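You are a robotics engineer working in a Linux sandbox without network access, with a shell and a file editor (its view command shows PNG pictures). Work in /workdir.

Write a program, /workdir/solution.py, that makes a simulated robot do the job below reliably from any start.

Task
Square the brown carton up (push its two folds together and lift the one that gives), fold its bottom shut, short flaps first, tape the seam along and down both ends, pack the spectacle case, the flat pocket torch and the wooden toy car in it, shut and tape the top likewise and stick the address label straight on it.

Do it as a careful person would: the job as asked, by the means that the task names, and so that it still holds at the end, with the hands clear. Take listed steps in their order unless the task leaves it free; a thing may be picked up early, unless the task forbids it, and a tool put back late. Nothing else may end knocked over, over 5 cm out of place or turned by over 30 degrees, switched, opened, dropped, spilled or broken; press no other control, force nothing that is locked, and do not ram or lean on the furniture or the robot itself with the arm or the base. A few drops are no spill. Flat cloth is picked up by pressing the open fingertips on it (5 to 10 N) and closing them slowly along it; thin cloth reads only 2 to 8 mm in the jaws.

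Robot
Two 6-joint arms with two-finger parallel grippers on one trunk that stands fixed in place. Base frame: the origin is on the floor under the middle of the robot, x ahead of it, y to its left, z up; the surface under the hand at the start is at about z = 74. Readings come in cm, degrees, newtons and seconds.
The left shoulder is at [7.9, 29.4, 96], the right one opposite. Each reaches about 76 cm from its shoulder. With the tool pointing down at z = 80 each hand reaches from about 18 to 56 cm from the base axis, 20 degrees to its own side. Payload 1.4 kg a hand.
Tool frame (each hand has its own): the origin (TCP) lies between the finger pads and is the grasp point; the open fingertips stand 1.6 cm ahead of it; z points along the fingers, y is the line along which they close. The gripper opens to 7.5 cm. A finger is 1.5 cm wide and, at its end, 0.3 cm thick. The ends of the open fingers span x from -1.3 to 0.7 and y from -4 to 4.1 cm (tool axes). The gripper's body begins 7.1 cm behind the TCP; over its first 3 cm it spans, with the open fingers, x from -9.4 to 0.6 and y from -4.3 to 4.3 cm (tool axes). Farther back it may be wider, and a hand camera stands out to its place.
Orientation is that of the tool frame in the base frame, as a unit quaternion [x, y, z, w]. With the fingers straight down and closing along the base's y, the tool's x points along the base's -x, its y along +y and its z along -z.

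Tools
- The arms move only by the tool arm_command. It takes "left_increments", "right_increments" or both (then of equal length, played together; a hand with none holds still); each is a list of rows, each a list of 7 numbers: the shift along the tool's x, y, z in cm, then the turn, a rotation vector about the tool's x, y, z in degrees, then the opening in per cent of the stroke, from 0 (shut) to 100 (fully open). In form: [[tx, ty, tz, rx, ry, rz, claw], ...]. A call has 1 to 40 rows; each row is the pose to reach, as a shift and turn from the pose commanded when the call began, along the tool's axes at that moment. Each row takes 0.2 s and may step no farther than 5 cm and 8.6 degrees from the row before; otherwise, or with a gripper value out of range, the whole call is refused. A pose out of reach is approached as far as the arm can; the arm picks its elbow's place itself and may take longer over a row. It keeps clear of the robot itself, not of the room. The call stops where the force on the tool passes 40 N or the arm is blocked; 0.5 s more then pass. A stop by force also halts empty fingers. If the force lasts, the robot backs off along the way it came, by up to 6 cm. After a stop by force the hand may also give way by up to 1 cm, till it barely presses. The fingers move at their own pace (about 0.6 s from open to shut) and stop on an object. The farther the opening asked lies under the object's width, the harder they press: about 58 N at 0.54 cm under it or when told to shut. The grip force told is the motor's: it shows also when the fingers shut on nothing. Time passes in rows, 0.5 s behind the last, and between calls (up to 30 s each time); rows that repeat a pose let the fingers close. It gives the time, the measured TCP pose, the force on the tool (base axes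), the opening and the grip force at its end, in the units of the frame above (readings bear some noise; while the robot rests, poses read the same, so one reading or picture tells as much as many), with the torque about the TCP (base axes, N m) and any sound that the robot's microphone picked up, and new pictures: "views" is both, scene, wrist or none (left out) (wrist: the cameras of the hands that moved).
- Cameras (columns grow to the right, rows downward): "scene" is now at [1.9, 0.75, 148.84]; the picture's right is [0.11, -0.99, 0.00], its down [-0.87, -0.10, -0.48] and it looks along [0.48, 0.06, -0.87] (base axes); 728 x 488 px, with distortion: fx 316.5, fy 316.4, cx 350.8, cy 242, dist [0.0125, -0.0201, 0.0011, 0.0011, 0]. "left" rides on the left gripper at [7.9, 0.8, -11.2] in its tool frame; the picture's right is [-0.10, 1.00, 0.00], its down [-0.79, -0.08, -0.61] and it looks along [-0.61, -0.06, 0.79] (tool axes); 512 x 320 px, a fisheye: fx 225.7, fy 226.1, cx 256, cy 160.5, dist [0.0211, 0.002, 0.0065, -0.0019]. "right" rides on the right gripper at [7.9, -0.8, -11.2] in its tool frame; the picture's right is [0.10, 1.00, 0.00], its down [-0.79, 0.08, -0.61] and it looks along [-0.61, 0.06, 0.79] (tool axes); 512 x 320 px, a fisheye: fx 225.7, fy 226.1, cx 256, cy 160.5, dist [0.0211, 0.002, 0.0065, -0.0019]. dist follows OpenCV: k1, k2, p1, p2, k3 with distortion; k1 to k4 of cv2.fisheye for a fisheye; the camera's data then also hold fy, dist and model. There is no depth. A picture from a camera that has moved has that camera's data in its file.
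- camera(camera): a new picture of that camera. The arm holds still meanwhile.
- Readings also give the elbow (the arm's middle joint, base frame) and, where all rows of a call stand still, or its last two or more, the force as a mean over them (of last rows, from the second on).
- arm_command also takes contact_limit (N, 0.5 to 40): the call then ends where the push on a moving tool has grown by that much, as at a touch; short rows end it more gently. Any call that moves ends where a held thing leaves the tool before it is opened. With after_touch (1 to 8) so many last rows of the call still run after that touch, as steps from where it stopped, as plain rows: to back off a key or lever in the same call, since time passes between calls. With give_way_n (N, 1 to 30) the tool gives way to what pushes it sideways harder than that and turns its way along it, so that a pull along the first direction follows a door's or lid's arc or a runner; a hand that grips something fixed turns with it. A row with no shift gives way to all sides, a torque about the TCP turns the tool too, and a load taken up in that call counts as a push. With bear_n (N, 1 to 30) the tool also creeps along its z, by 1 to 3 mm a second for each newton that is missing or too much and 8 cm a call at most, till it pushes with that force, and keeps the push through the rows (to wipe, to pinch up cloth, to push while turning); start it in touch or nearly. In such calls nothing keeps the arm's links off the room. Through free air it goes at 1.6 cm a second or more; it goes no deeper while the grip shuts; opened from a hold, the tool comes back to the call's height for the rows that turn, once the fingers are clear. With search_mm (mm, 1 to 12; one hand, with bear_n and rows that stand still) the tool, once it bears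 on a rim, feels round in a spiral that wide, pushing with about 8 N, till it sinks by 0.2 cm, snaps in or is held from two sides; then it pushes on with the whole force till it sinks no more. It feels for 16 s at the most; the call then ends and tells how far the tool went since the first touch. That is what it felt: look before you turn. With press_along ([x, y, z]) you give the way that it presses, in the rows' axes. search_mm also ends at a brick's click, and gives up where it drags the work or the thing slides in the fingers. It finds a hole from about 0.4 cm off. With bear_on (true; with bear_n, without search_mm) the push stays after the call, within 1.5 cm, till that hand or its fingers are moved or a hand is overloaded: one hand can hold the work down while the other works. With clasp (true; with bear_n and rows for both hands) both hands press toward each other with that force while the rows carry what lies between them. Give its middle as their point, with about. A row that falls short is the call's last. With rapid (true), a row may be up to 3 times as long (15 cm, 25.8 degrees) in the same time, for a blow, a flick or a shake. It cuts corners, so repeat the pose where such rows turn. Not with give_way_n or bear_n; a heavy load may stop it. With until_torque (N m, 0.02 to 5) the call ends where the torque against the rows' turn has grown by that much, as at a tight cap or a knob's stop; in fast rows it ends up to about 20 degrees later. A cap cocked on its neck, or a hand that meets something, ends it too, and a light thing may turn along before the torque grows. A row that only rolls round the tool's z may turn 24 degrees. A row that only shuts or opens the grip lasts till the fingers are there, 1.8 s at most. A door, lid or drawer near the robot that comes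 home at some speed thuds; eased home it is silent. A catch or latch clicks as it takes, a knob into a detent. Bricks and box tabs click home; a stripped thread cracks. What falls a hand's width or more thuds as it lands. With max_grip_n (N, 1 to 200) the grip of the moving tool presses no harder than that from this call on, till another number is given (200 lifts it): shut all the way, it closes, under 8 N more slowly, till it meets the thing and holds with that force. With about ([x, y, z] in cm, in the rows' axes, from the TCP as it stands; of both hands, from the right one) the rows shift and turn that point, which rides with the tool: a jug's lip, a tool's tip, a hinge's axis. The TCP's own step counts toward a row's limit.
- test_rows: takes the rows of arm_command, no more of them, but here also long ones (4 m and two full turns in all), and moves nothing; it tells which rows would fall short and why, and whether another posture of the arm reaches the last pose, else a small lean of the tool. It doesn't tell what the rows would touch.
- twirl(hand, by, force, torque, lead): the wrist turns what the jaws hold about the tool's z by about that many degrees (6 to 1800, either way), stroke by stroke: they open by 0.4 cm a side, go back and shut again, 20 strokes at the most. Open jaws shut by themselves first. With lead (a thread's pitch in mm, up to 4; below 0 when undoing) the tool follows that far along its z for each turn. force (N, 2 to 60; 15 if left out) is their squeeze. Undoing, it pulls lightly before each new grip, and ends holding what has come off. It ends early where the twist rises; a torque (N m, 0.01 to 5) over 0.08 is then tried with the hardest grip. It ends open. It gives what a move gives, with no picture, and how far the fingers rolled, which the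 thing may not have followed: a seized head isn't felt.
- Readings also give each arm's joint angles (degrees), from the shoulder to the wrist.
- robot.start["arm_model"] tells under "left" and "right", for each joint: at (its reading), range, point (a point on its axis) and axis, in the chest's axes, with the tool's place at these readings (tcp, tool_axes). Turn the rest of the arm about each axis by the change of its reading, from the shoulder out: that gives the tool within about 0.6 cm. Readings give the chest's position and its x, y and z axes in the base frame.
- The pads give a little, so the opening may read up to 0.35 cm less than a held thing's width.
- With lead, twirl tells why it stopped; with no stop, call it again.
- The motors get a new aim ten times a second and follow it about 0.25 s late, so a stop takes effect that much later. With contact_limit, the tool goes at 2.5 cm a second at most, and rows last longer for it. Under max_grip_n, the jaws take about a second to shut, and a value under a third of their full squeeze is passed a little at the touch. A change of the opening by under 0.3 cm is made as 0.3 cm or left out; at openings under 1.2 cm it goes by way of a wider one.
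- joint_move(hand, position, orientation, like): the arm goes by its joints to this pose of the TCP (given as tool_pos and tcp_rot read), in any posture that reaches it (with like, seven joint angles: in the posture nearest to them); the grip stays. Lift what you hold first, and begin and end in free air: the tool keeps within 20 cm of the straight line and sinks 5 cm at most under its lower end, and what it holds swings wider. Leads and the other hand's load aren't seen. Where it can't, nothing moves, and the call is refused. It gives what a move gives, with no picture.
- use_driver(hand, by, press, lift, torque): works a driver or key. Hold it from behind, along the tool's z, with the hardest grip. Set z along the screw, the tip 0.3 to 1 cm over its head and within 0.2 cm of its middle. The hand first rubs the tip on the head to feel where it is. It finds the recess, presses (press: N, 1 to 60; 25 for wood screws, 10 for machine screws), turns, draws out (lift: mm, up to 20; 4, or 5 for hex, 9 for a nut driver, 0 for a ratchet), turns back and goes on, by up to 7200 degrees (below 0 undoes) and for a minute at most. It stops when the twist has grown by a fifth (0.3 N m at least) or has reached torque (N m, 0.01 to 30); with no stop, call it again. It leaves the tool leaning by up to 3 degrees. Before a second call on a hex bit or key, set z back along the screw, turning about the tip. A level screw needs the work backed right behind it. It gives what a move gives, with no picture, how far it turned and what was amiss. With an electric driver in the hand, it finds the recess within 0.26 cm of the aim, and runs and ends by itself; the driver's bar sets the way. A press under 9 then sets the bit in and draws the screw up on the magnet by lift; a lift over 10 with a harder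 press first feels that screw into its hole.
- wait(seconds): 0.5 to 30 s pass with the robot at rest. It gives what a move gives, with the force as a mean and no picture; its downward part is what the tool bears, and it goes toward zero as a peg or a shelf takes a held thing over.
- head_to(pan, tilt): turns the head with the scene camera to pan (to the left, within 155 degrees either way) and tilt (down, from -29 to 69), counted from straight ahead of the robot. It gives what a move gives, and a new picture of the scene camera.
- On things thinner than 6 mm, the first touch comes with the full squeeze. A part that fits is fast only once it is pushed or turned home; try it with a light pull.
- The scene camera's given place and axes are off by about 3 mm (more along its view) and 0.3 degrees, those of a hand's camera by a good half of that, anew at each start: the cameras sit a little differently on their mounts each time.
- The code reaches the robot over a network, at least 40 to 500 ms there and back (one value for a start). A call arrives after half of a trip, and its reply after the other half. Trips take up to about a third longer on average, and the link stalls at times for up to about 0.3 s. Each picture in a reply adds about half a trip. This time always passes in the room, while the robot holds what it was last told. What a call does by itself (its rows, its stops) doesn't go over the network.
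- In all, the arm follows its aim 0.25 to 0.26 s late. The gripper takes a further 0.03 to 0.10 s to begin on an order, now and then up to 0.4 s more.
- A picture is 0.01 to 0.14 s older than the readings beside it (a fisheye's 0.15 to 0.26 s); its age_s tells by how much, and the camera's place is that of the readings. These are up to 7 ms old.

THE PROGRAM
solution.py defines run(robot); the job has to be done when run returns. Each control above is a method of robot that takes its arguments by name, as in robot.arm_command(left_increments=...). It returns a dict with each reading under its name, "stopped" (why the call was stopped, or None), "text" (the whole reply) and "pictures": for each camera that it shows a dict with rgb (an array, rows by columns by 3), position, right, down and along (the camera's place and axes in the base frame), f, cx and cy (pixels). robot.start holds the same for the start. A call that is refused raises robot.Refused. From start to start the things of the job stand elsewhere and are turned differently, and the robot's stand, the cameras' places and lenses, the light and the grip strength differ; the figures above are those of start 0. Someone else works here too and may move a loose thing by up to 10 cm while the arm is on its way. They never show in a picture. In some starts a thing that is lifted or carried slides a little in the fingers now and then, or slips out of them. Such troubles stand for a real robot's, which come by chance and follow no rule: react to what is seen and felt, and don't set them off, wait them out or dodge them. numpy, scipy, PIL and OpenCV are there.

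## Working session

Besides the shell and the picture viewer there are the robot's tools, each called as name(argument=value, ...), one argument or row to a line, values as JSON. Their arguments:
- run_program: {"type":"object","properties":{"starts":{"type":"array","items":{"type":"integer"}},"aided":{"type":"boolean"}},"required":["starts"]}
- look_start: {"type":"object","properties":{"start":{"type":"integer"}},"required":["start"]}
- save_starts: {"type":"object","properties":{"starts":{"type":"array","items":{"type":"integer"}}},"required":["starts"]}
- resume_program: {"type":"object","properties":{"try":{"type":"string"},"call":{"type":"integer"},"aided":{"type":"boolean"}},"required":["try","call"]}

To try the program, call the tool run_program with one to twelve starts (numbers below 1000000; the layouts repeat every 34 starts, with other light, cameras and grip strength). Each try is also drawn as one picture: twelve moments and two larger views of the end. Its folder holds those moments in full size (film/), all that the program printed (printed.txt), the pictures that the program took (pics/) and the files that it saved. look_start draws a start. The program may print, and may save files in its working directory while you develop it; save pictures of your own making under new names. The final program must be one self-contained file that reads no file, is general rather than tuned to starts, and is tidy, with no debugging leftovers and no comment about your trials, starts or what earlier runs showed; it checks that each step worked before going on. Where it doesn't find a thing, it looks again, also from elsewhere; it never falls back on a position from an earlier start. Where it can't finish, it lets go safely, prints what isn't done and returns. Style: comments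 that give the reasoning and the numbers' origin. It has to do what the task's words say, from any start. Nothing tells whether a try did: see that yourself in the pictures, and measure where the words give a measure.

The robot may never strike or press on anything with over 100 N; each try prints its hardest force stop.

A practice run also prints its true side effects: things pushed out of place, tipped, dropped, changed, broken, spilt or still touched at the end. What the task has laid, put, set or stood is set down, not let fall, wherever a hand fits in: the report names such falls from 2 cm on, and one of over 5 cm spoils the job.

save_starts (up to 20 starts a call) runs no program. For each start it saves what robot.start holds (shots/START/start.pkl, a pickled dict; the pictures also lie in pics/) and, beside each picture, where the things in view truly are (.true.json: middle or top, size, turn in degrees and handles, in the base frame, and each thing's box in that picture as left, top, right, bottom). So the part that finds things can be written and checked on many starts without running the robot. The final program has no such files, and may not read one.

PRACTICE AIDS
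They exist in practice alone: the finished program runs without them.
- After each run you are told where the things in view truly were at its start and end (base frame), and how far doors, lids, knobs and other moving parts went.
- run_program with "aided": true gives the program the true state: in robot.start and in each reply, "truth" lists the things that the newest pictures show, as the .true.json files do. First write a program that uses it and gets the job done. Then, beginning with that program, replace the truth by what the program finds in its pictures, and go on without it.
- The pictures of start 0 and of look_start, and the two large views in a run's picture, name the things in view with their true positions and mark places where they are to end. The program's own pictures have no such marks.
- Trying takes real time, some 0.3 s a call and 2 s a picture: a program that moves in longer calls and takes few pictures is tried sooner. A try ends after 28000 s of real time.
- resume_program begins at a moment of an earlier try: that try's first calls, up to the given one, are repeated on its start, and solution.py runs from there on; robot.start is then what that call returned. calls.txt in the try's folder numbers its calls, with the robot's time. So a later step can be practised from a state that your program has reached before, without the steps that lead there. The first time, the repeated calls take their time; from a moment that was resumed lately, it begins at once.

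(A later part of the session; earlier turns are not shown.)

```bash
cd /workdir; wc -l src/*.py; ls runs | tail -15; cat src/steps2.py
```

```text
   354 src/arms.py
    38 src/base0.py
   138 src/dbg.py
   135 src/dev.py
    22 src/e1.py
    39 src/e10.py
    50 src/e11.py
    48 src/e12.py
    58 src/e13.py
    36 src/e14.py
    45 src/e15.py
    53 src/e16.py
    57 src/e17.py
    50 src/e18.py
    47 src/e19.py
    12 src/e2.py
    54 src/e20.py
    38 src/e21.py
    47 src/e22.py
    64 src/e23.py
    59 src/e24.py
    49 src/e25.py
    40 src/e26.py
    29 src/e3.py
     4 src/e30.py
     8 src/e31.py
     5 src/e32.py
     5 src/e33.py
     6 src/e34.py
    25 src/e35.py
    20 src/e4.py
     3 src/e40.py
     9 src/e41.py
    34 src/e42.py
     3 src/e43.py
     8 src/e44.py
     4 src/e45.py
     3 src/e46.py
    12 src/e47.py
     5 src/e48.py
    26 src/e5.py
     6 src/e50.py
    15 src/e51.py
     8 src/e52.py
    10 src/e53.py
    29 src/e6.py
    17 src/e7.py
    21 src/e8.py
    30 src/e9.py
   236 src/geo.py
     9 src/head.py
   183 src/model.py
   280 src/see.py
   209 src/steps1.py
   372 src/steps2.py
   640 src/steps3.py
   588 src/steps4.py
   241 src/steps5.py
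   168 src/steps6.py
    88 src/steps7.py
    34 src/x.py
  4926 total
092_start235
092_start237
093_start224
094_start238
094_start239
094_start240
094_start241
094_start244
094_start246
094_start247
094_start248
094_start249
094_start251
094_start252
094_start258


# ---------------------------------------------------------------- loose things
HOVER = 4.5  # the finger ends then pass 2 cm over the tallest of the goods


def good_grip(end, lean, along=0.0, side=0.0):
    """The hand across a thing's width, leaning toward one end, with the finger ends 1.1 cm over the table."""
    R = rot(X, side) @ frame(vec(end * sin(lean), 0, -cos(lean)), x=-end * X)
    return pose([-end * along, 0, 1.1 + 1.6 * cos(lean) + 0.6 * sin(abs(lean)) + 2 * sin(abs(side))], R)


def gun_grip(lean, along, flip, side=0.0):
    """The hand on the gun's handle, leaning toward the roller. With flip -1 the camera is on the roller's side."""
    return pose([along, HANDLE_Y, -0.3 + sin(abs(side))], rot(X, side) @ frame(vec(sin(lean), 0, -cos(lean)), y=flip * Y))


# Only with this grip, near the roll and with the camera forward, does the wrist reach all along the seam.
TAPING_GRIP = gun_grip(20, -19.5, -1)


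TURNED_OVER = pose([0, 2 * HANDLE_Y, 0], rot(X, 180))  # about the handle
SCOOPING = 5.6  # 1.8 cm more than the handle measures aslant


def come_down(T):
    return [shifted(T, HOVER * Z), T]


def take(job, name, plan, widths, force):
    """Picks a thing up and gives the hand and its grip, which plan(place) chooses.

    The hand's own camera has the last word, as the thing may have been moved and the hand is not quite where it reads.
    """
    from_afar, fresh = job.places[name], False
    for _ in range(6):
        place = job.places[name]
        hand, grip = plan(place)
        job.opening[hand] = OPEN
        job.travel(hand, come_down(place @ grip)[0])
        if not job.find(name, job.look(hand)) and not fresh:
            job.search(name)
            moved, from_afar, fresh = differ(job.places[name], from_afar, 1, 5), job.places[name], True
            if not moved:
                job.put(name, place)
            continue
        fresh = False
        over, goal = come_down(job.places[name] @ grip)
        planned, score = (job.rate(hand, come_down(low), OPEN, list(job.blocks)) for low in (place @ grip, goal))
        if differ(goal, place @ grip, 2.5, 15) or score < min(0.8, planned - 0.6):
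            continue
        job.settle({hand: over}, turn=True)
        with contextlib.suppress(Stopped):
            job.move(hand, job.ahead(hand, goal), step=1.2)
        if job.at(hand)[2, 3] > goal[2, 3] + 1.1:
            # A finger has come down on something, so another grip is tried.
            job.missed.append(goal)
            job.move(hand, over)
            continue
        job.settle({hand: goal}, 0.4)
        job.jaws(hand, 0, max_grip_n=force)
        if widths[0] < job.width(hand) < widths[1]:
            hold(job, hand, name, grip)
            return hand, grip
        let_go(job, hand)
    raise Failed("cannot get hold of the " + name)


def hold(job, hand, name, grip):
    job.held[hand] = name, grip, job.places[name]
    job.load[hand] = filled(KINDS[name].blocks(inv(grip)))
    job.remove(name)
    job.missed.clear()


def let_go(job, hand, opening=OPEN, rise=HOVER + 1):
    job.held.pop(hand, None)
    job.load[hand] = job.load[hand][:0]
    job.jaws(hand, opening, max_grip_n=200)
    if rise:
        job.move(hand, shifted(job.aim[hand], rise * Z))


def set_down(job, hand, place=None, grip=None):
    """Lays a held thing at a place, or else back where it was."""
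    name, old_grip, old_place = job.held[hand]
    place, grip = old_place if place is None else place, old_grip if grip is None else grip
    over, goal = come_down(place @ grip)
    job.travel(hand, over, 0.75)
    job.move(hand, shifted(goal, 1.2 * Z), step=1.5)
    job.move(hand, shifted(job.ahead(hand, goal), -0.1 * Z), step=0.6, hold=1)
    let_go(job, hand)
    job.put(name, place)
    job.park(hand)


def again_if_lost(step):
    """Repeats a step with a loose thing if that slipped out of the fingers, once it is found again."""
    def repeated(job, name, *args):
        for left in range(3, -1, -1):
            try:
                return step(job, name, *args)
            except Slipped:
                if not left or not job.held:
                    raise
                let_go(job, *job.held, rise=2)
                job.search(name)
    return repeated


def good_grips(job, name, place, hand, upright=False):
    """The grips with which a hand can take a good there, the best first, each with its score."""
    found = []
    choices = [(0, 6), [0], [0]] if upright else [(0, 15, 30, 42, 50), np.linspace(0, GOODS[name][1][0] / 2 - 2, 3), (0, -12, 12)]
    for end, lean, along, side in itertools.product((1, -1), *choices):
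        grip, cost = good_grip(end, lean, along, side), 0.015 * lean + 0.3 * along + 0.08 * abs(side)
        score = min(2.0, job.rate(hand, come_down(place @ grip), OPEN, [name], floor=-3)) - cost
        if score > -4:
            found.append(Plan(score, hand, grip))
    return sorted(found, key=lambda plan: -plan.score)


def take_good(job, name, plan):
    width = GOODS[name][1][1]
    # The car's body is 1.7 cm narrower than its wheels.
    hand, grip = take(job, name, plan, (width - 2.3, width + 0.7), 35)
    job.move(hand, shifted(job.aim[hand], HOVER * Z), step=1.5)
    return hand, grip


def out_of_the_way(job, name, place):
    """How far a thing at this place is from the room that the work needs."""
    spheres = filled(KINDS[name].blocks(place))
    free = room(spheres, [bench_room(job)])
    return min(free, apart(spheres, job.reserved) - 1) if len(job.reserved) and free > -9 else free


def lies_clear(job, name, place):
    """The gun's handle may jut out over the table's edge, for the gun rests on its roll."""
    blocks = KINDS[name].blocks(place)
    return job.inside_edge(corners(blocks[0])) > 1.5 and room(filled(blocks), job.others(name)) > 2


def moving_plan(job, name, wanted, pull=0.0):
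    """The hand, the grip and the nearest free spot that is wanted(place) for one of the goods.

    Spots count for less where neither hand takes things easily; with a pull, also where the right one does not.
    """
    def cost(i):
        left, right = (max(0, math.dist(spots[i][:2, 3], BASE[hand][:2]) - easy) for hand, easy in zip(HANDS, (53, 43)))
        return 0.015 * math.dist(spots[i][:2, 3], start[:2, 3]) + 0.15 * min(left, right) + pull * right

    start, best = job.places[name], Plan(-99.0, None, None)
    spots = [lying(*spot) for spot in itertools.product(range(22, 62, 3), range(-9, 52, 3), range(0, 360, 30))]
    suits = lru_cache(None)(lambda i: lies_clear(job, name, spots[i]) and wanted(spots[i]))
    for score, hand, grip in sorted((plan for hand in HANDS for plan in good_grips(job, name, start, hand)[:6]),
                                    key=lambda plan: -plan.score):
        if score > best.score + 0.5:
            plan = job.choose(hand, lambda i: solve(hand, spots[i] @ grip)[1] > 3 and suits(i) and come_down(spots[i] @ grip),
                              [range(len(spots))], cost, enough=2.0, opening=OPEN, skip=[name],
                              mates=job.shapes(other(hand), [PARKED[other(hand)]] * 2))
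            if min(score, plan.score) > best.score:
                best = Plan(min(score, plan.score), (hand, grip), spots[plan.choice[0]])
    return best


@again_if_lost
def move_good(job, name, *wishes):
    """If something is moved meanwhile, the chosen spot may be taken, and the good goes back where it was."""
    plans = []

    def plan(place):
        plans.append(feasible(moving_plan(job, name, *wishes), "move the " + name, -4))
        job.park(other(plans[-1].choice[0]))
        return plans[-1].choice

    hand, grip = take_good(job, name, plan)
    job.travel(hand, come_down(plans[-1].way @ grip)[0], 0.75)
    quiet = job.review(job.look())
    set_down(job, hand, plans[-1].way if quiet else None)
    job.search(*[name] if quiet else [good for good in GOODS if good in job.places])


def gun_at(x, y, yaw):
    """The lying gun whose handle is gripped at (x, y)."""
    return lying(x, y, yaw) @ pose([19.5, -HANDLE_Y, GUN_HALF])


def take_gun(job, plan):
    """The place from which the gun is first taken is its home. The head tells that better than the hand's camera."""
    places = []

    def noted(place):
        places.append(place)
        return "right", plan(place)

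    take(job, "tape gun", noted, (1.6, 3.0), 200)
    if job.gun_home is None:
        job.gun_home = places[-1]
    job.move("right", shifted(job.aim["right"], (HOVER + 1) * Z), step=1.5)


def top_grip(gun, *grip):
    return TURNED_OVER @ gun_grip(*grip) if on_back(gun) else gun_grip(*grip)


def gun_plan(job, gun, goals):
    """The first of the goals that the hand reaches well, and a grip from above that suits both places.

    Where the handle lies across the arm's reach, the hand has to lean sideways; the jaws then turn the gun with them.
    """
    def way(i, lean, along, flip, first, last):
        lying_alike = on_back(gun) == on_back(goals[i])
        return lying_alike and [T for G, side in ((gun, first), (goals[i], last))
                                for T in come_down(G @ top_grip(G, lean, along, flip, side))]

    def cost(i, lean, along, flip, first, last):
        return 0.1 * i + 0.01 * abs(lean - 20) - 0.15 * (along + 21) + 0.06 * (abs(first) + abs(last))

    choices = [range(len(goals)), range(-10, 51, 10), (-21, -24, -26), (1, -1), (0, -9, 9, -18, 18, -28), (0, -8, 8)]
    return job.choose("right", way, choices, cost, enough=1.5, opening=OPEN, skip=["tape gun"])


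@again_if_lost
def move_gun(job, name, goals):
    plans = []

    def plan(gun):
        plans.append(feasible(gun_plan(job, gun, goals), "move the tape gun"))
        return top_grip(gun, *plans[-1].choice[1:5])

    take_gun(job, plan)
    i, lean, along, flip, _, last = plans[-1].choice
    set_down(job, "right", goals[i], top_grip(goals[i], lean, along, flip, last))


def scoop_plan(job, gun):
    """The hand comes from the robot's side, with one finger along the table and under the handle, which is 1.3 cm over it.
    Gives its poses above, before and at the handle."""
    def way(along, pitch, skew):
        handle = gun @ pose([along, HANDLE_Y, 0])
        across = cross(Z, gun[:3, 0])
        level = rot(Z, skew) @ across * np.sign(across @ outward("right", handle))
        T = pose(handle[:3, 3] + 0.7 * Z + level, frame(level * cos(pitch) - Z * sin(pitch), x=gun[:3, 0]))
        return [shifted(T, 3 * Z - 6 * level), shifted(T, -6 * level), T]

    return job.choose("right", way, [(-22, -24, -26), (25, 21, 29), range(-36, 37, 12)], enough=1.5, opening=SCOOPING,
                      cost=lambda along, pitch, skew: 0.15 * (-22 - along) + 0.05 * abs(pitch - 25) + 0.025 * abs(skew),
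                      skip=["tape gun"], work=[gun_blocks(gun)[:1]] * 3)


def from_above(job, gun, sides=(0,)):
    """The room for the best grip from above."""
    return job.choose("right", lambda *grip: come_down(gun @ top_grip(gun, *grip)), [range(0, 51, 10), (-21, -26), (1, -1), sides],
                      enough=1.5, opening=OPEN, skip=["tape gun"]).score


def scooping_spots(job, lie=np.eye(4)):
    """Free spots where the hand can take the gun both from above and from the side, the best first, with the latter way."""
    spots = [gun_at(*(BASE["right"] + reach * heading(azimuth))[:2], azimuth + turn) @ lie
             for reach in (44, 48) for azimuth in range(-55, -14, 8) for turn in (-120, -90, -60, 60, 90, 120)]
    plans = [(gun, scoop_plan(job, gun)) for gun in spots if lies_clear(job, "tape gun", gun) and from_above(job, gun) > 0]
    return [(gun, plan.way) for gun, plan in sorted(plans, key=lambda entry: -entry[1].score) if plan.score > -1]


def scoop_gun(job):
    """A hand that takes the handle from the side reaches 20 cm farther than from above, and can turn the gun over."""
    def roll_beyond(gun, way):
        return gun[:3, 1] @ way[2][:3, 2] > 0

    gun = job.places["tape gun"]
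    above, before, goal = way = feasible(scoop_plan(job, gun), "get under the tape gun's handle").way
    spots = [spot for spot in scooping_spots(job) if roll_beyond(*spot) == roll_beyond(gun, way)]
    if not spots:
        raise Failed("found no place for the tape gun")
    job.opening["right"] = SCOOPING
    job.travel("right", above)
    job.move("right", job.ahead("right", shifted(before, 1.5 * Z)), step=1)
    job.feel(["right"], -Z, 4, 0.5, 4.5)
    job.move("right", shifted(job.aim["right"], goal[:3, 3] - before[:3, 3]), step=1)
    job.jaws("right", 0, max_grip_n=200)
    if TRACE: print("   scooped", len(LOG) - 1, job.width("right"))
    if job.width("right") > 2:
        hold(job, "right", "tape gun", inv(gun) @ goal)
        gun, (above, before, goal) = spots[0]
        with contextlib.suppress(Slipped):
            job.move("right", shifted(job.at("right"), 7 * Z - 3 * outward("right", job.at("right"))), step=1.2)
            job.travel("right", shifted(goal, 10 * Z), 0.6)
            job.move("right", shifted(goal, 1.5 * Z), step=1)
        job.put("tape gun", gun)
    let_go(job, "right", SCOOPING + 1, 0)
    job.move("right", shifted(drawn_back(job.aim["right"], 7), -1.5 * Z), step=1.2)


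def retrieve_gun(job):
    """A gun that has slipped out may lie on its back, or too far off to be taken from above."""
    for _ in range(6):
        gun = job.places["tape gun"]
        near = from_above(job, gun, (0, -9, 9, -18, 18, -28)) > -2
        if job.gun_home is None or near and not on_back(gun):
            return
        if near and scoop_plan(job, gun).score < 0:
            move_gun(job, "tape gun", [spot for spot, _ in scooping_spots(job, TURNED_OVER)[:8]])
        else:
            scoop_gun(job)
        job.search("tape gun")
    raise Failed("cannot get the tape gun back")


def gun_ready(job):
    """The spot nearest to the gun, out of the way, where it can be taken with the taping grip."""
    start = (job.places["tape gun"] @ TAPING_GRIP)[:2, 3]

    def way(*place):
        gun = gun_at(*place)
        good = solve("right", gun @ TAPING_GRIP)[1] > 4 and lies_clear(job, "tape gun", gun)
        good = good and out_of_the_way(job, "tape gun", gun) > 1.5
        return good and come_down(gun @ TAPING_GRIP) + come_down(gun @ gun_grip(30, -21, 1))

    return job.choose("right", way, [range(20, 50, 2), range(-78, -44, 2), range(-20, 91, 10)], enough=2.0, opening=OPEN,
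                      cost=lambda x, y, yaw: 0.02 * math.dist((x, y), start) + 0.005 * abs(yaw), skip=["tape gun"])


def room_for_taping_grip(job, gun):
    return job.rate("right", come_down(gun @ TAPING_GRIP), OPEN, ["tape gun"])


def ready_gun(job):
    """Moves the gun out of the way and within reach of the taping grip, unless it lies so."""
    retrieve_gun(job)
    gun = job.places["tape gun"]
    if out_of_the_way(job, "tape gun", gun) < 0 or room_for_taping_grip(job, gun) < 0.6:
        spot = gun_at(*feasible(gun_ready(job), "lay the tape gun ready").choice)
        move_gun(job, "tape gun", [spot])


def cut_off(job, name):
    """Whether a good lies where the hands can take it only as long as no carton stands on the bench."""
    def easiest():
        return max((plan.score for hand in HANDS for plan in good_grips(job, name, job.places[name], hand)), default=-9)

    now, job.blocks["bench"] = easiest(), Carton(job.bench).resting().hull()
    later = easiest()
    del job.blocks["bench"]
    return later < -0.6 and now > later + 0.5


def make_room(job):
    """Moves aside the loose things that are in the way, or would be out of reach later. Tells whether there were any."""
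    names = [name for name in LOOSE if name in job.places
             and (out_of_the_way(job, name, job.places[name]) < 0 or name in GOODS and cut_off(job, name))]
    for name in sorted(names, key=lambda n: -job.places[n][1, 3]):
        if name in GOODS:
            move_good(job, name, lambda place: out_of_the_way(job, name, place) > 2.5)
        else:
            ready_gun(job)
    return bool(names)


def return_gun(job):
    """Lays the gun back where it was, or as near to that as the hand reaches."""
    home, middle = job.gun_home, apply(job.gun_home, GUN_MIDDLE)
    nearer = -outward("right", pose(middle))
    for tries, leeway in enumerate((2, 3.2, 3.6, 4.2)):
        job.search("tape gun")
        if not differ(job.places["tape gun"] @ pose(GUN_MIDDLE), home @ pose(GUN_MIDDLE), leeway, 5.5 * leeway):
            return
        if tries < 3:
            retrieve_gun(job)
            move_gun(job, "tape gun", [shifted(turned(home, Z, turn, middle), by * nearer)
                                       for by in (0, 1.2, 2.4) for turn in (0, -8, -16)])
    raise Failed("the tape gun is not back in its place")
```

```bash
cd /workdir; cat src/arms.py; cat src/steps7.py
```

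```text
# ---------------------------------------------------------------- moving
class Failed(Exception):
    """A step did not work and the job cannot go on."""


class Stopped(Failed):
    """A move ended early, for the hand met something."""


class Slipped(Stopped):
    """A move ended early, for the hand lost what it held."""


class Missed(Failed):
    """A thing was not where the hand went for it."""


def differ(A, B, shift, turn):
    """Whether two poses are more than so many centimetres or degrees apart."""
    return max(np.divide(gap(A, B), (shift, turn))) > 1


def other(hand):
    return HANDS[hand == "left"]


def tip_at(p, R):
    """The tool pose that has the finger ends at p."""
    return pose(p - R @ TIP, R)


def pointing(p, pitch, azimuth, roll=0):
    """Finger ends at p, pointing down by pitch. With no roll the jaws are level and the camera is below."""
    z = heading(azimuth) * cos(pitch) - Z * sin(pitch)
    return tip_at(p, frame(z, y=heading(azimuth + 90)) @ rot(Z, roll))


def drawn_back(T, by):
    return T @ pose([0, 0, -by])


def outward(hand, T):
    """The level way from an arm's shoulder to a pose."""
    return unit((T[:3, 3] - BASE[hand]) * vec(1, 1, 0))


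def steps(A, B, step, turn):
    d, a = gap(A, B)
    return max(1, int(np.ceil(max(d / step, a / turn) - 1e-6)))


Plan = namedtuple("Plan", "score choice way")


def strictly(free):
    """A lack of room counts fourfold where the robot itself would stop short."""
    return min(free, 4 * free)


def feasible(plan, what, least=-3.0):
    """The balls round the hand are generous, so a plan may cut into them a little."""
    if plan.score < least:
        raise Failed("found no way to " + what)
    return plan


class Arms:
    """Turns poses in the base frame into rows, and keeps track of what was commanded."""

    def __init__(self, robot):
        self.robot, self.heard = robot, []
        self.note(robot.start)
        self.aim = {h: self.at(h) for h in HANDS}
        self.opening = {h: self.width(h) for h in HANDS}
        self.load = {h: np.zeros((0, 4)) for h in HANDS}  # balls round a held thing, in the tool frame
        self.blocks, self.walls = {}, []  # what stands in the room, by name, and the carton's own walls and flaps
        self.missed = []  # poses in which the jaws have just failed to get hold
        self.random = np.random.default_rng(0)

    def note(self, reply):
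        if "left_tool_pos" in reply:
            self.now = reply
        self.heard += reply.get("text", "").partition("heard:")[2].split("\n")[0].replace(",", " ").split()
        return reply

    def call(self, name, **args):
        try:
            return self.note(getattr(self.robot, name)(**args))
        except self.robot.Refused as refusal:
            raise Failed("the robot refused a call: %s" % refusal) from refusal

    def at(self, hand):
        return pose(self.now[hand + "_tool_pos"], Rot.from_quat(self.now[hand + "_tcp_rot"]).as_matrix())

    def tip(self, hand):
        return apply(self.at(hand), TIP)

    def lag(self, hand):
        return self.tip(hand) - apply(self.aim[hand], TIP)

    def width(self, hand):
        return self.now[hand + "_grip_width"]

    def force(self, hand):
        return vec(*self.now[hand + "_ft_force"])

    def play(self, paths, **options):
        """One row for each pose."""
        count = max(map(len, paths.values()))
        paths = {h: p + p[-1:] * (count - len(p)) for h, p in paths.items()}
        for i in range(0, count, 40):
            for h, path in paths.items():
                moves = [inv(self.aim[h]) @ T for T in path[i:i + 40]]
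                claw = float(np.clip(self.opening[h] / 0.075, 0, 100))
                options[h + "_increments"] = [[*M[:3, 3].tolist(), *rotvec(M[:3, :3]).tolist(), claw] for M in moves]
            reply = self.call("arm_command", **options)
            for h, path in paths.items():
                self.aim[h] = self.at(h) if h + " hand out of reach" in reply["text"] else path[i:i + 40][-1]
            if reply["stopped"]:
                # A stop takes the command back to the reading, also for a hand that did not move.
                self.aim = {h: self.at(h) for h in HANDS}
            slipped = "left the tool" in str(reply["stopped"])
            if slipped and all(self.opening[h] > 2 for h in paths):
                # Jaws that are not shut have only brushed something.
                row = i + int(re.search(r"row (\d+)", reply["stopped"])[1]) - 1
                return self.glide(**{h: path[row:] for h, path in paths.items()})
            if reply["stopped"]:
                raise (Slipped if slipped else Stopped)("a move was %s" % reply["stopped"])

    def glide(self, left=(), right=(), step=2.5, turn=7, hold=0, **options):
        """Straight moves through the given poses, both hands in step."""
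        ways = {h: list(w) for h, w in zip(HANDS, (left, right)) if len(w)}
        paths, last = {h: [] for h in ways}, dict(self.aim)
        for i in range(max(map(len, ways.values()))):
            goals = {h: w[min(i, len(w) - 1)] for h, w in ways.items()}
            n = max(steps(last[h], T, step, turn) for h, T in goals.items())
            for h, T in goals.items():
                paths[h] += [blend(last[h], T, (k + 1) / n) for k in range(n)]
            last = goals
        self.play({h: p + p[-1:] * hold for h, p in paths.items()}, **options)

    def move(self, hand, *way, **options):
        self.glide(**{hand: way}, **options)

    def jaws(self, hand, opening, **options):
        self.opening[hand] = opening
        self.play({hand: [self.aim[hand]] * 3}, **options)

    def ahead(self, hand, T):
        """The command that brings the hand to T if it lags as it does now."""
        return T @ inv(self.at(hand)) @ self.aim[hand]

    def settle(self, goals, within=0.25, axes=(1, 1, 1), turn=False):
        """Makes up for the soft joints' lag till the readings are at the goals. Gives the lag by hand."""
        if turn:
            self.glide(**{h: [self.ahead(h, T)] for h, T in goals.items()})
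        for _ in range(2):
            errors = {h: (T[:3, 3] - self.at(h)[:3, 3]) * axes for h, T in goals.items()}
            if max(np.linalg.norm(e) for e in errors.values()) < within:
                break
            self.glide(**{h: [shifted(self.aim[h], np.clip(e, -1.5, 1.5))] for h, e in errors.items()})
        return {h: self.aim[h][:3, 3] - T[:3, 3] for h, T in goals.items()}

    def feel(self, hands, way, force=5.0, step=0.3, farthest=3.0):
        """Edges the hands on till each meets something. Gives where their finger ends then read.

        The hands must have come that way already, so that the joints' friction is in the first reading. Steps are
        short since an upright hand is as stiff as 30 N a centimetre.
        """
        before = {h: self.force(h) @ way for h in hands}
        going = list(hands)
        for _ in range(int(farthest / step)):
            self.glide(**{h: [shifted(self.aim[h], step * way)] for h in going})
            going = [h for h in going if before[h] - self.force(h) @ way < force]
            if not going:
                break
        return {h: self.tip(h) for h in hands}

    def press(self, hand, T, force):
        """Pushes with the finger ends at T, and puts the push right by its reading. Along the fingers the hand is so stiff
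        that an error of a few millimetres would drive them into the card."""
        goal, free, push = self.ahead(hand, T), self.force(hand), 0.6 * force
        # The command for a push lies centimetres to the side, so the hand has to touch first.
        self.move(hand, goal, step=1)
        for _ in range(3):
            self.move(hand, loaded(hand, goal, (push, apply(T, TIP))), step=1, hold=2)
            if (self.tip(hand) - apply(T, TIP)) @ unit(force) > 1.5:
                raise Stopped("there is nothing to press on")
            push = push + 0.8 * (force + self.force(hand) - free)

    def body(self, hand):
        """Balls round an arm where it is now."""
        return self.shape(hand, solve(hand, self.at(hand))[0])

    def shape(self, hand, q, opening=None):
        """Balls round an arm and what it holds."""
        b = balls(hand, q, self.opening[hand] if opening is None else opening)
        load = self.load[hand]
        if len(load):
            b = np.vstack([np.column_stack([apply(chain(hand, q)[0], load[:, :3]), load[:, 3]]), b])
        return b

    def shapes(self, hand, way, opening=None):
        return [self.shape(hand, solve(hand, T)[0], w) for T, w in zip(way, np.broadcast_to(opening, len(way)))]

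    def clearances(self, hand, q, mate):
        """The room between an arm and each thing that it could run into."""
        b = self.shape(hand, q)
        return vec(*[room(b, blocks) for blocks in (*self.blocks.values(), self.walls)],
                   (b[:, 2] - b[:, 3]).min() - TABLE, own_room(hand, b), between(b, mate))

    def route(self, hand, goal, keep=3.0):
        """Joint angles along a free way to a pose: straight if possible, else by two random trees."""
        mate = self.body(other(hand))
        ends = [np.clip(solve(hand, T)[0], Q_LO + 0.5, Q_HI - 0.5) for T in (self.aim[hand], goal)]
        tight = [self.clearances(hand, q, mate) for q in ends]
        places = [chain(hand, q)[0][:3, 3] for q in ends]

        def free(q):
            # Less room has to do close to an end that has less itself.
            p = chain(hand, q)[0][:3, 3]
            need = np.minimum(*[c - 1 / keep + 0.09 * keep * np.linalg.norm(p - e) for c, e in zip(tight, places)])
            return all(self.clearances(hand, q, mate) > np.minimum(keep, need))

        def joined(a, b):
            n = int(np.abs((b - a) * vec(1, 1, 0.8, 0.5, 0.5, 0.4)).max() / 2) + 1
            return all(free(a + (b - a) * k / n) for k in sorted(range(1, n + 1), key=lambda k: -(k & -k)))

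        if joined(*ends):
            return ends
        trees = [[(q, None)] for q in ends]
        for tree, T in zip(trees, (self.aim[hand], goal)):
            # From a tight spot, the way out is mostly upward or backward.
            for q, margin in (solve(hand, shifted(drawn_back(T, back), up * Z)) for back in (0, 6) for up in (5, 14)):
                if margin > 0 and joined(tree[0][0], q):
                    tree.append((q, tree[0]))
        lo = np.maximum(np.minimum(*ends) - 50, vec(-100, -60, -70, -80, -75, -112))
        hi = np.minimum(np.maximum(*ends) + 50, vec(100, 80, 80, 84, 75, 112))
        for k in range(int(1200 / keep)):
            mine, theirs = trees[k % 2], trees[1 - k % 2]
            target = theirs[k // 2][0] if k < 2 * len(theirs) and k < 10 else self.random.uniform(lo, hi)
            near = min(mine, key=lambda node: np.linalg.norm(node[0] - target))
            q = near[0] + (target - near[0]) * min(1, 35 / np.linalg.norm(target - near[0]))
            if not joined(near[0], q):
                continue
            mine.append((q, near))
            meet = min(theirs, key=lambda node: np.linalg.norm(node[0] - q))
            if joined(q, meet[0]):
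                halves = [[], []]
                for half, node in zip(halves, (mine[-1], meet) if k % 2 == 0 else (meet, mine[-1])):
                    while node:
                        half.append(node[0])
                        node = node[1]
                way = halves[0][::-1] + halves[1]
                for _ in range(40):
                    i, j = sorted(self.random.choice(len(way) - 1, 2))
                    a, b = (way[n] + (way[n + 1] - way[n]) * self.random.uniform() for n in (i, j))
                    if i < j and joined(a, b):
                        way[i + 1:j + 1] = [a, b]
                return way
        if keep > 1:
            return self.route(hand, goal, keep / 2)
        raise Failed("found no free way for the %s arm" % hand)

    def travel(self, hand, goal, pace=1.0):
        """A move through free air, round whatever is known to stand there."""
        for _ in range(3):
            rows = self.rows_to(hand, goal, pace)
            self.play({hand: rows})
            # No friction or load drags a hand this far. If nothing holds it back, the robot has cut an earlier move short,
            # and its aim is not the one noted here.
            shift, turn, force = (4.5, 13, 12) if len(self.load[hand]) else (1.1, 5, 7)
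            if not differ(self.at(hand), goal, shift, turn):
                return
            if np.linalg.norm(self.force(hand)) > force:
                self.move(hand, *rows[:-6:-1])
                raise Stopped("the %s hand has met something on its way" % hand)
            self.aim[hand] = self.at(hand)
        # At a joint's limit the hand stays a little short.
        if differ(self.at(hand), goal, 2 * shift, 2 * turn):
            raise Failed("the %s arm does not get through" % hand)

    def rows_to(self, hand, goal, pace):
        """At full pace a row is 4 cm or 8 degrees. The arm then trails by 5 cm and cuts corners, so it slows down where it
        has less room than that."""
        way, mate = self.route(hand, goal), self.body(other(hand))
        angles = np.vstack([np.linspace(a, b, int(np.abs(b - a).max() * 1.5) + 2)[1:] for a, b in zip(way, way[1:])])
        fine = [chain(hand, q)[0] for q in angles[:-1]] + [goal]
        paces = np.repeat([np.clip(self.clearances(hand, q, mate).min() / 5, 0.45, pace) for q in angles[::5]], 5)
        rows, last = [], self.aim[hand]
        for T, after, limits in zip(fine, fine[1:] + [None], np.outer(paces, (4, 8))):
            if after is None or steps(last, after, *limits) > 1:
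                n = steps(last, T, *limits)
                rows += [blend(last, T, (k + 1) / n) for k in range(n)]
                last = T
        return rows

    def rate(self, hand, way, opening=None, skip=(), work=None, mates=None, floor=-99.0):
        """The least room along a way, in cm; 5 degrees to a joint's limit count as 1 cm.

        For each pose, opening may give the jaws' width, work the blocks that the finger ends work on,
        and mates the other arm's balls.
        """
        blocks = [k for name, ks in self.blocks.items() if name not in skip for k in ks]
        solved, held = [], len(self.load[hand])
        worst = 99.0 if all(differ(T, bad, 1.5, 10) for T in way for bad in self.missed) else -0.5
        for T in way:
            q, margin = solve(hand, T)
            worst = min(worst, strictly(margin / 5))
            if worst <= floor:
                return worst
            solved.append(q)
        for i, (q, width) in enumerate(zip(solved, np.broadcast_to(opening, len(way)))):
            b = self.shape(hand, q, width)
            # The finger ends are meant to touch; what lies behind them may come close, if it must.
            rest = np.delete(b[held:], FINGER_ENDS, 0)
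            near = min(room(rest, work[i] if work else ()), (rest[:, 2] - rest[:, 3]).min() - TABLE)
            worst = min(worst, room(b, blocks), strictly(own_room(hand, b)), 2.5 * near)
            if mates:
                worst = min(worst, strictly(between(b, mates[i])))
            if worst <= floor:
                break
        return worst

    def choose(self, hand, make, choices, cost=None, enough=3.0, **rating):
        """Of the ways that make() gives for the choices (if any), the one with the most room, less its cost."""
        best = Plan(-99.0, None, None)
        priced = [(cost(*choice) if cost else 0, choice) for choice in itertools.product(*choices)]
        for price, choice in sorted(priced, key=lambda entry: entry[0]):
            way = make(*choice) if enough - price > best.score else None
            if way:
                score = min(enough, self.rate(hand, way, floor=best.score + price, **rating)) - price
                if score > best.score:
                    best = Plan(score, choice, way)
        return best

    def choose_both(self, make, choices, **options):
        """Ways that the two hands can go at the same time; choices and ways are given by hand."""
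        alone = {h: self.choose(h, partial(make, h), choices, **options) for h in HANDS}
        best = Plan(-99.0, None, None)
        if min(plan.score for plan in alone.values()) <= best.score:
            return best
        for first in HANDS:
            score, choice, way = alone[first]
            second = other(first)
            mates = self.shapes(first, way, options.get("opening"))
            mate = self.choose(second, partial(make, second), choices, mates=mates, **options)
            if min(score, mate.score) > best.score:
                best = Plan(min(score, mate.score), {first: choice, second: mate.choice}, {first: way, second: mate.way})
            if best.score >= min(plan.score for plan in alone.values()):
                break
        return best


# ---------------------------------------------------------------- the job
def survey(job):
    job.search(*KINDS)
    job.bench = choose_bench(job)


def form_carton(job):
    if "carton" in job.places:
        square_up(job)
    job.park("right")
    stand_up(job)
    set_square(job)


def drop_flap(job, hand):
    """Opens a pinch on a flap, which springs back halfway. A finger may be under it, so the jaws open only a little."""
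    carton = job.carton
    if carton and carton.upper:
        k = min(range(4), key=lambda k: math.dist(job.tip(hand), carton.on_flap(k, carton.upper[k], FLAP / 2)))
        job.carton = carton.folded(k, carton.upper[k] / 2)
    job.jaws(hand, 2.0)


def free_hands(job):
    """Lets go of the carton, takes the hands away and lays down what they hold. A label stays in the fingers."""
    for hand in HANDS:
        with contextlib.suppress(Stopped):
            if hand in job.held:
                job.move(hand, shifted(job.at(hand), 3 * Z), step=1.2)
            elif job.pinching(hand):
                drop_flap(job, hand)
    for hand in sorted(HANDS, key=lambda h: h in job.held):
        if room(job.body(hand), job.others()) < 0:
            job.back_off(hand)
        if hand in job.held and job.width(hand) > 1.2:
            set_down(job, hand)
        elif hand in job.held:
            let_go(job, hand)
        job.park(hand)


def take_stock(job):
    """Looks again for all that can have moved."""
    job.reserve()
    if "carton" in job.places:
        has_opened(job)
    elif job.carton.lower is None and job.carton.upper is not None and not job.packed and max(job.carton.upper) < 20:
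        upright = at_bench(job, job.carton, 90)
        upright = upright.moved((job.carton.middle - upright.middle) * (1, 1, 0), bearing(job.carton.seam) - bearing(upright.seam))
        see_which(job, upright, upright.but(T=turned(upright.T, upright.seam, 90, upright.middle)).resting())
    elif job.carton.upper and job.carton.upper[3] > 20:
        see_long_flaps(job)
    else:
        see_again(job, 20 * job.carton.soft)
    job.search(*[name for name in LOOSE if name not in job.packed])


STEPS = [("find the things", survey), ("square the carton up", form_carton),
         ("fold the bottom shut", shut_end), ("tape the bottom", tape_seam),
         ("turn the carton over", turn_over), ("pack the goods", pack),
         ("fold the top shut", shut_end), ("tape the top", tape_seam),
         ("stick the label on", stick_label)]


def attempt(job, step, tries=5):
    """A step goes on from the state that it finds. So after any trouble it is begun again, with free hands and a new look."""
    for again in range(tries):
        try:
            if again and job.bench is not None:
                free_hands(job)
                take_stock(job)
            step(job)
            return True
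        except Exception as trouble:
            print("Trouble:", trouble)
            if TRACE: where(trouble)
    return False


def do_job(job):
    undone = [what for what, _ in itertools.dropwhile(lambda entry: attempt(job, entry[1]), STEPS)]
    attempt(job, free_hands)
    if job.gun_home is not None and not attempt(job, return_gun):
        undone.append("lay the tape gun back")
    attempt(job, free_hands)
    print("Not done: " + "; ".join(undone) if undone else "The carton is packed, taped and labelled.")
```

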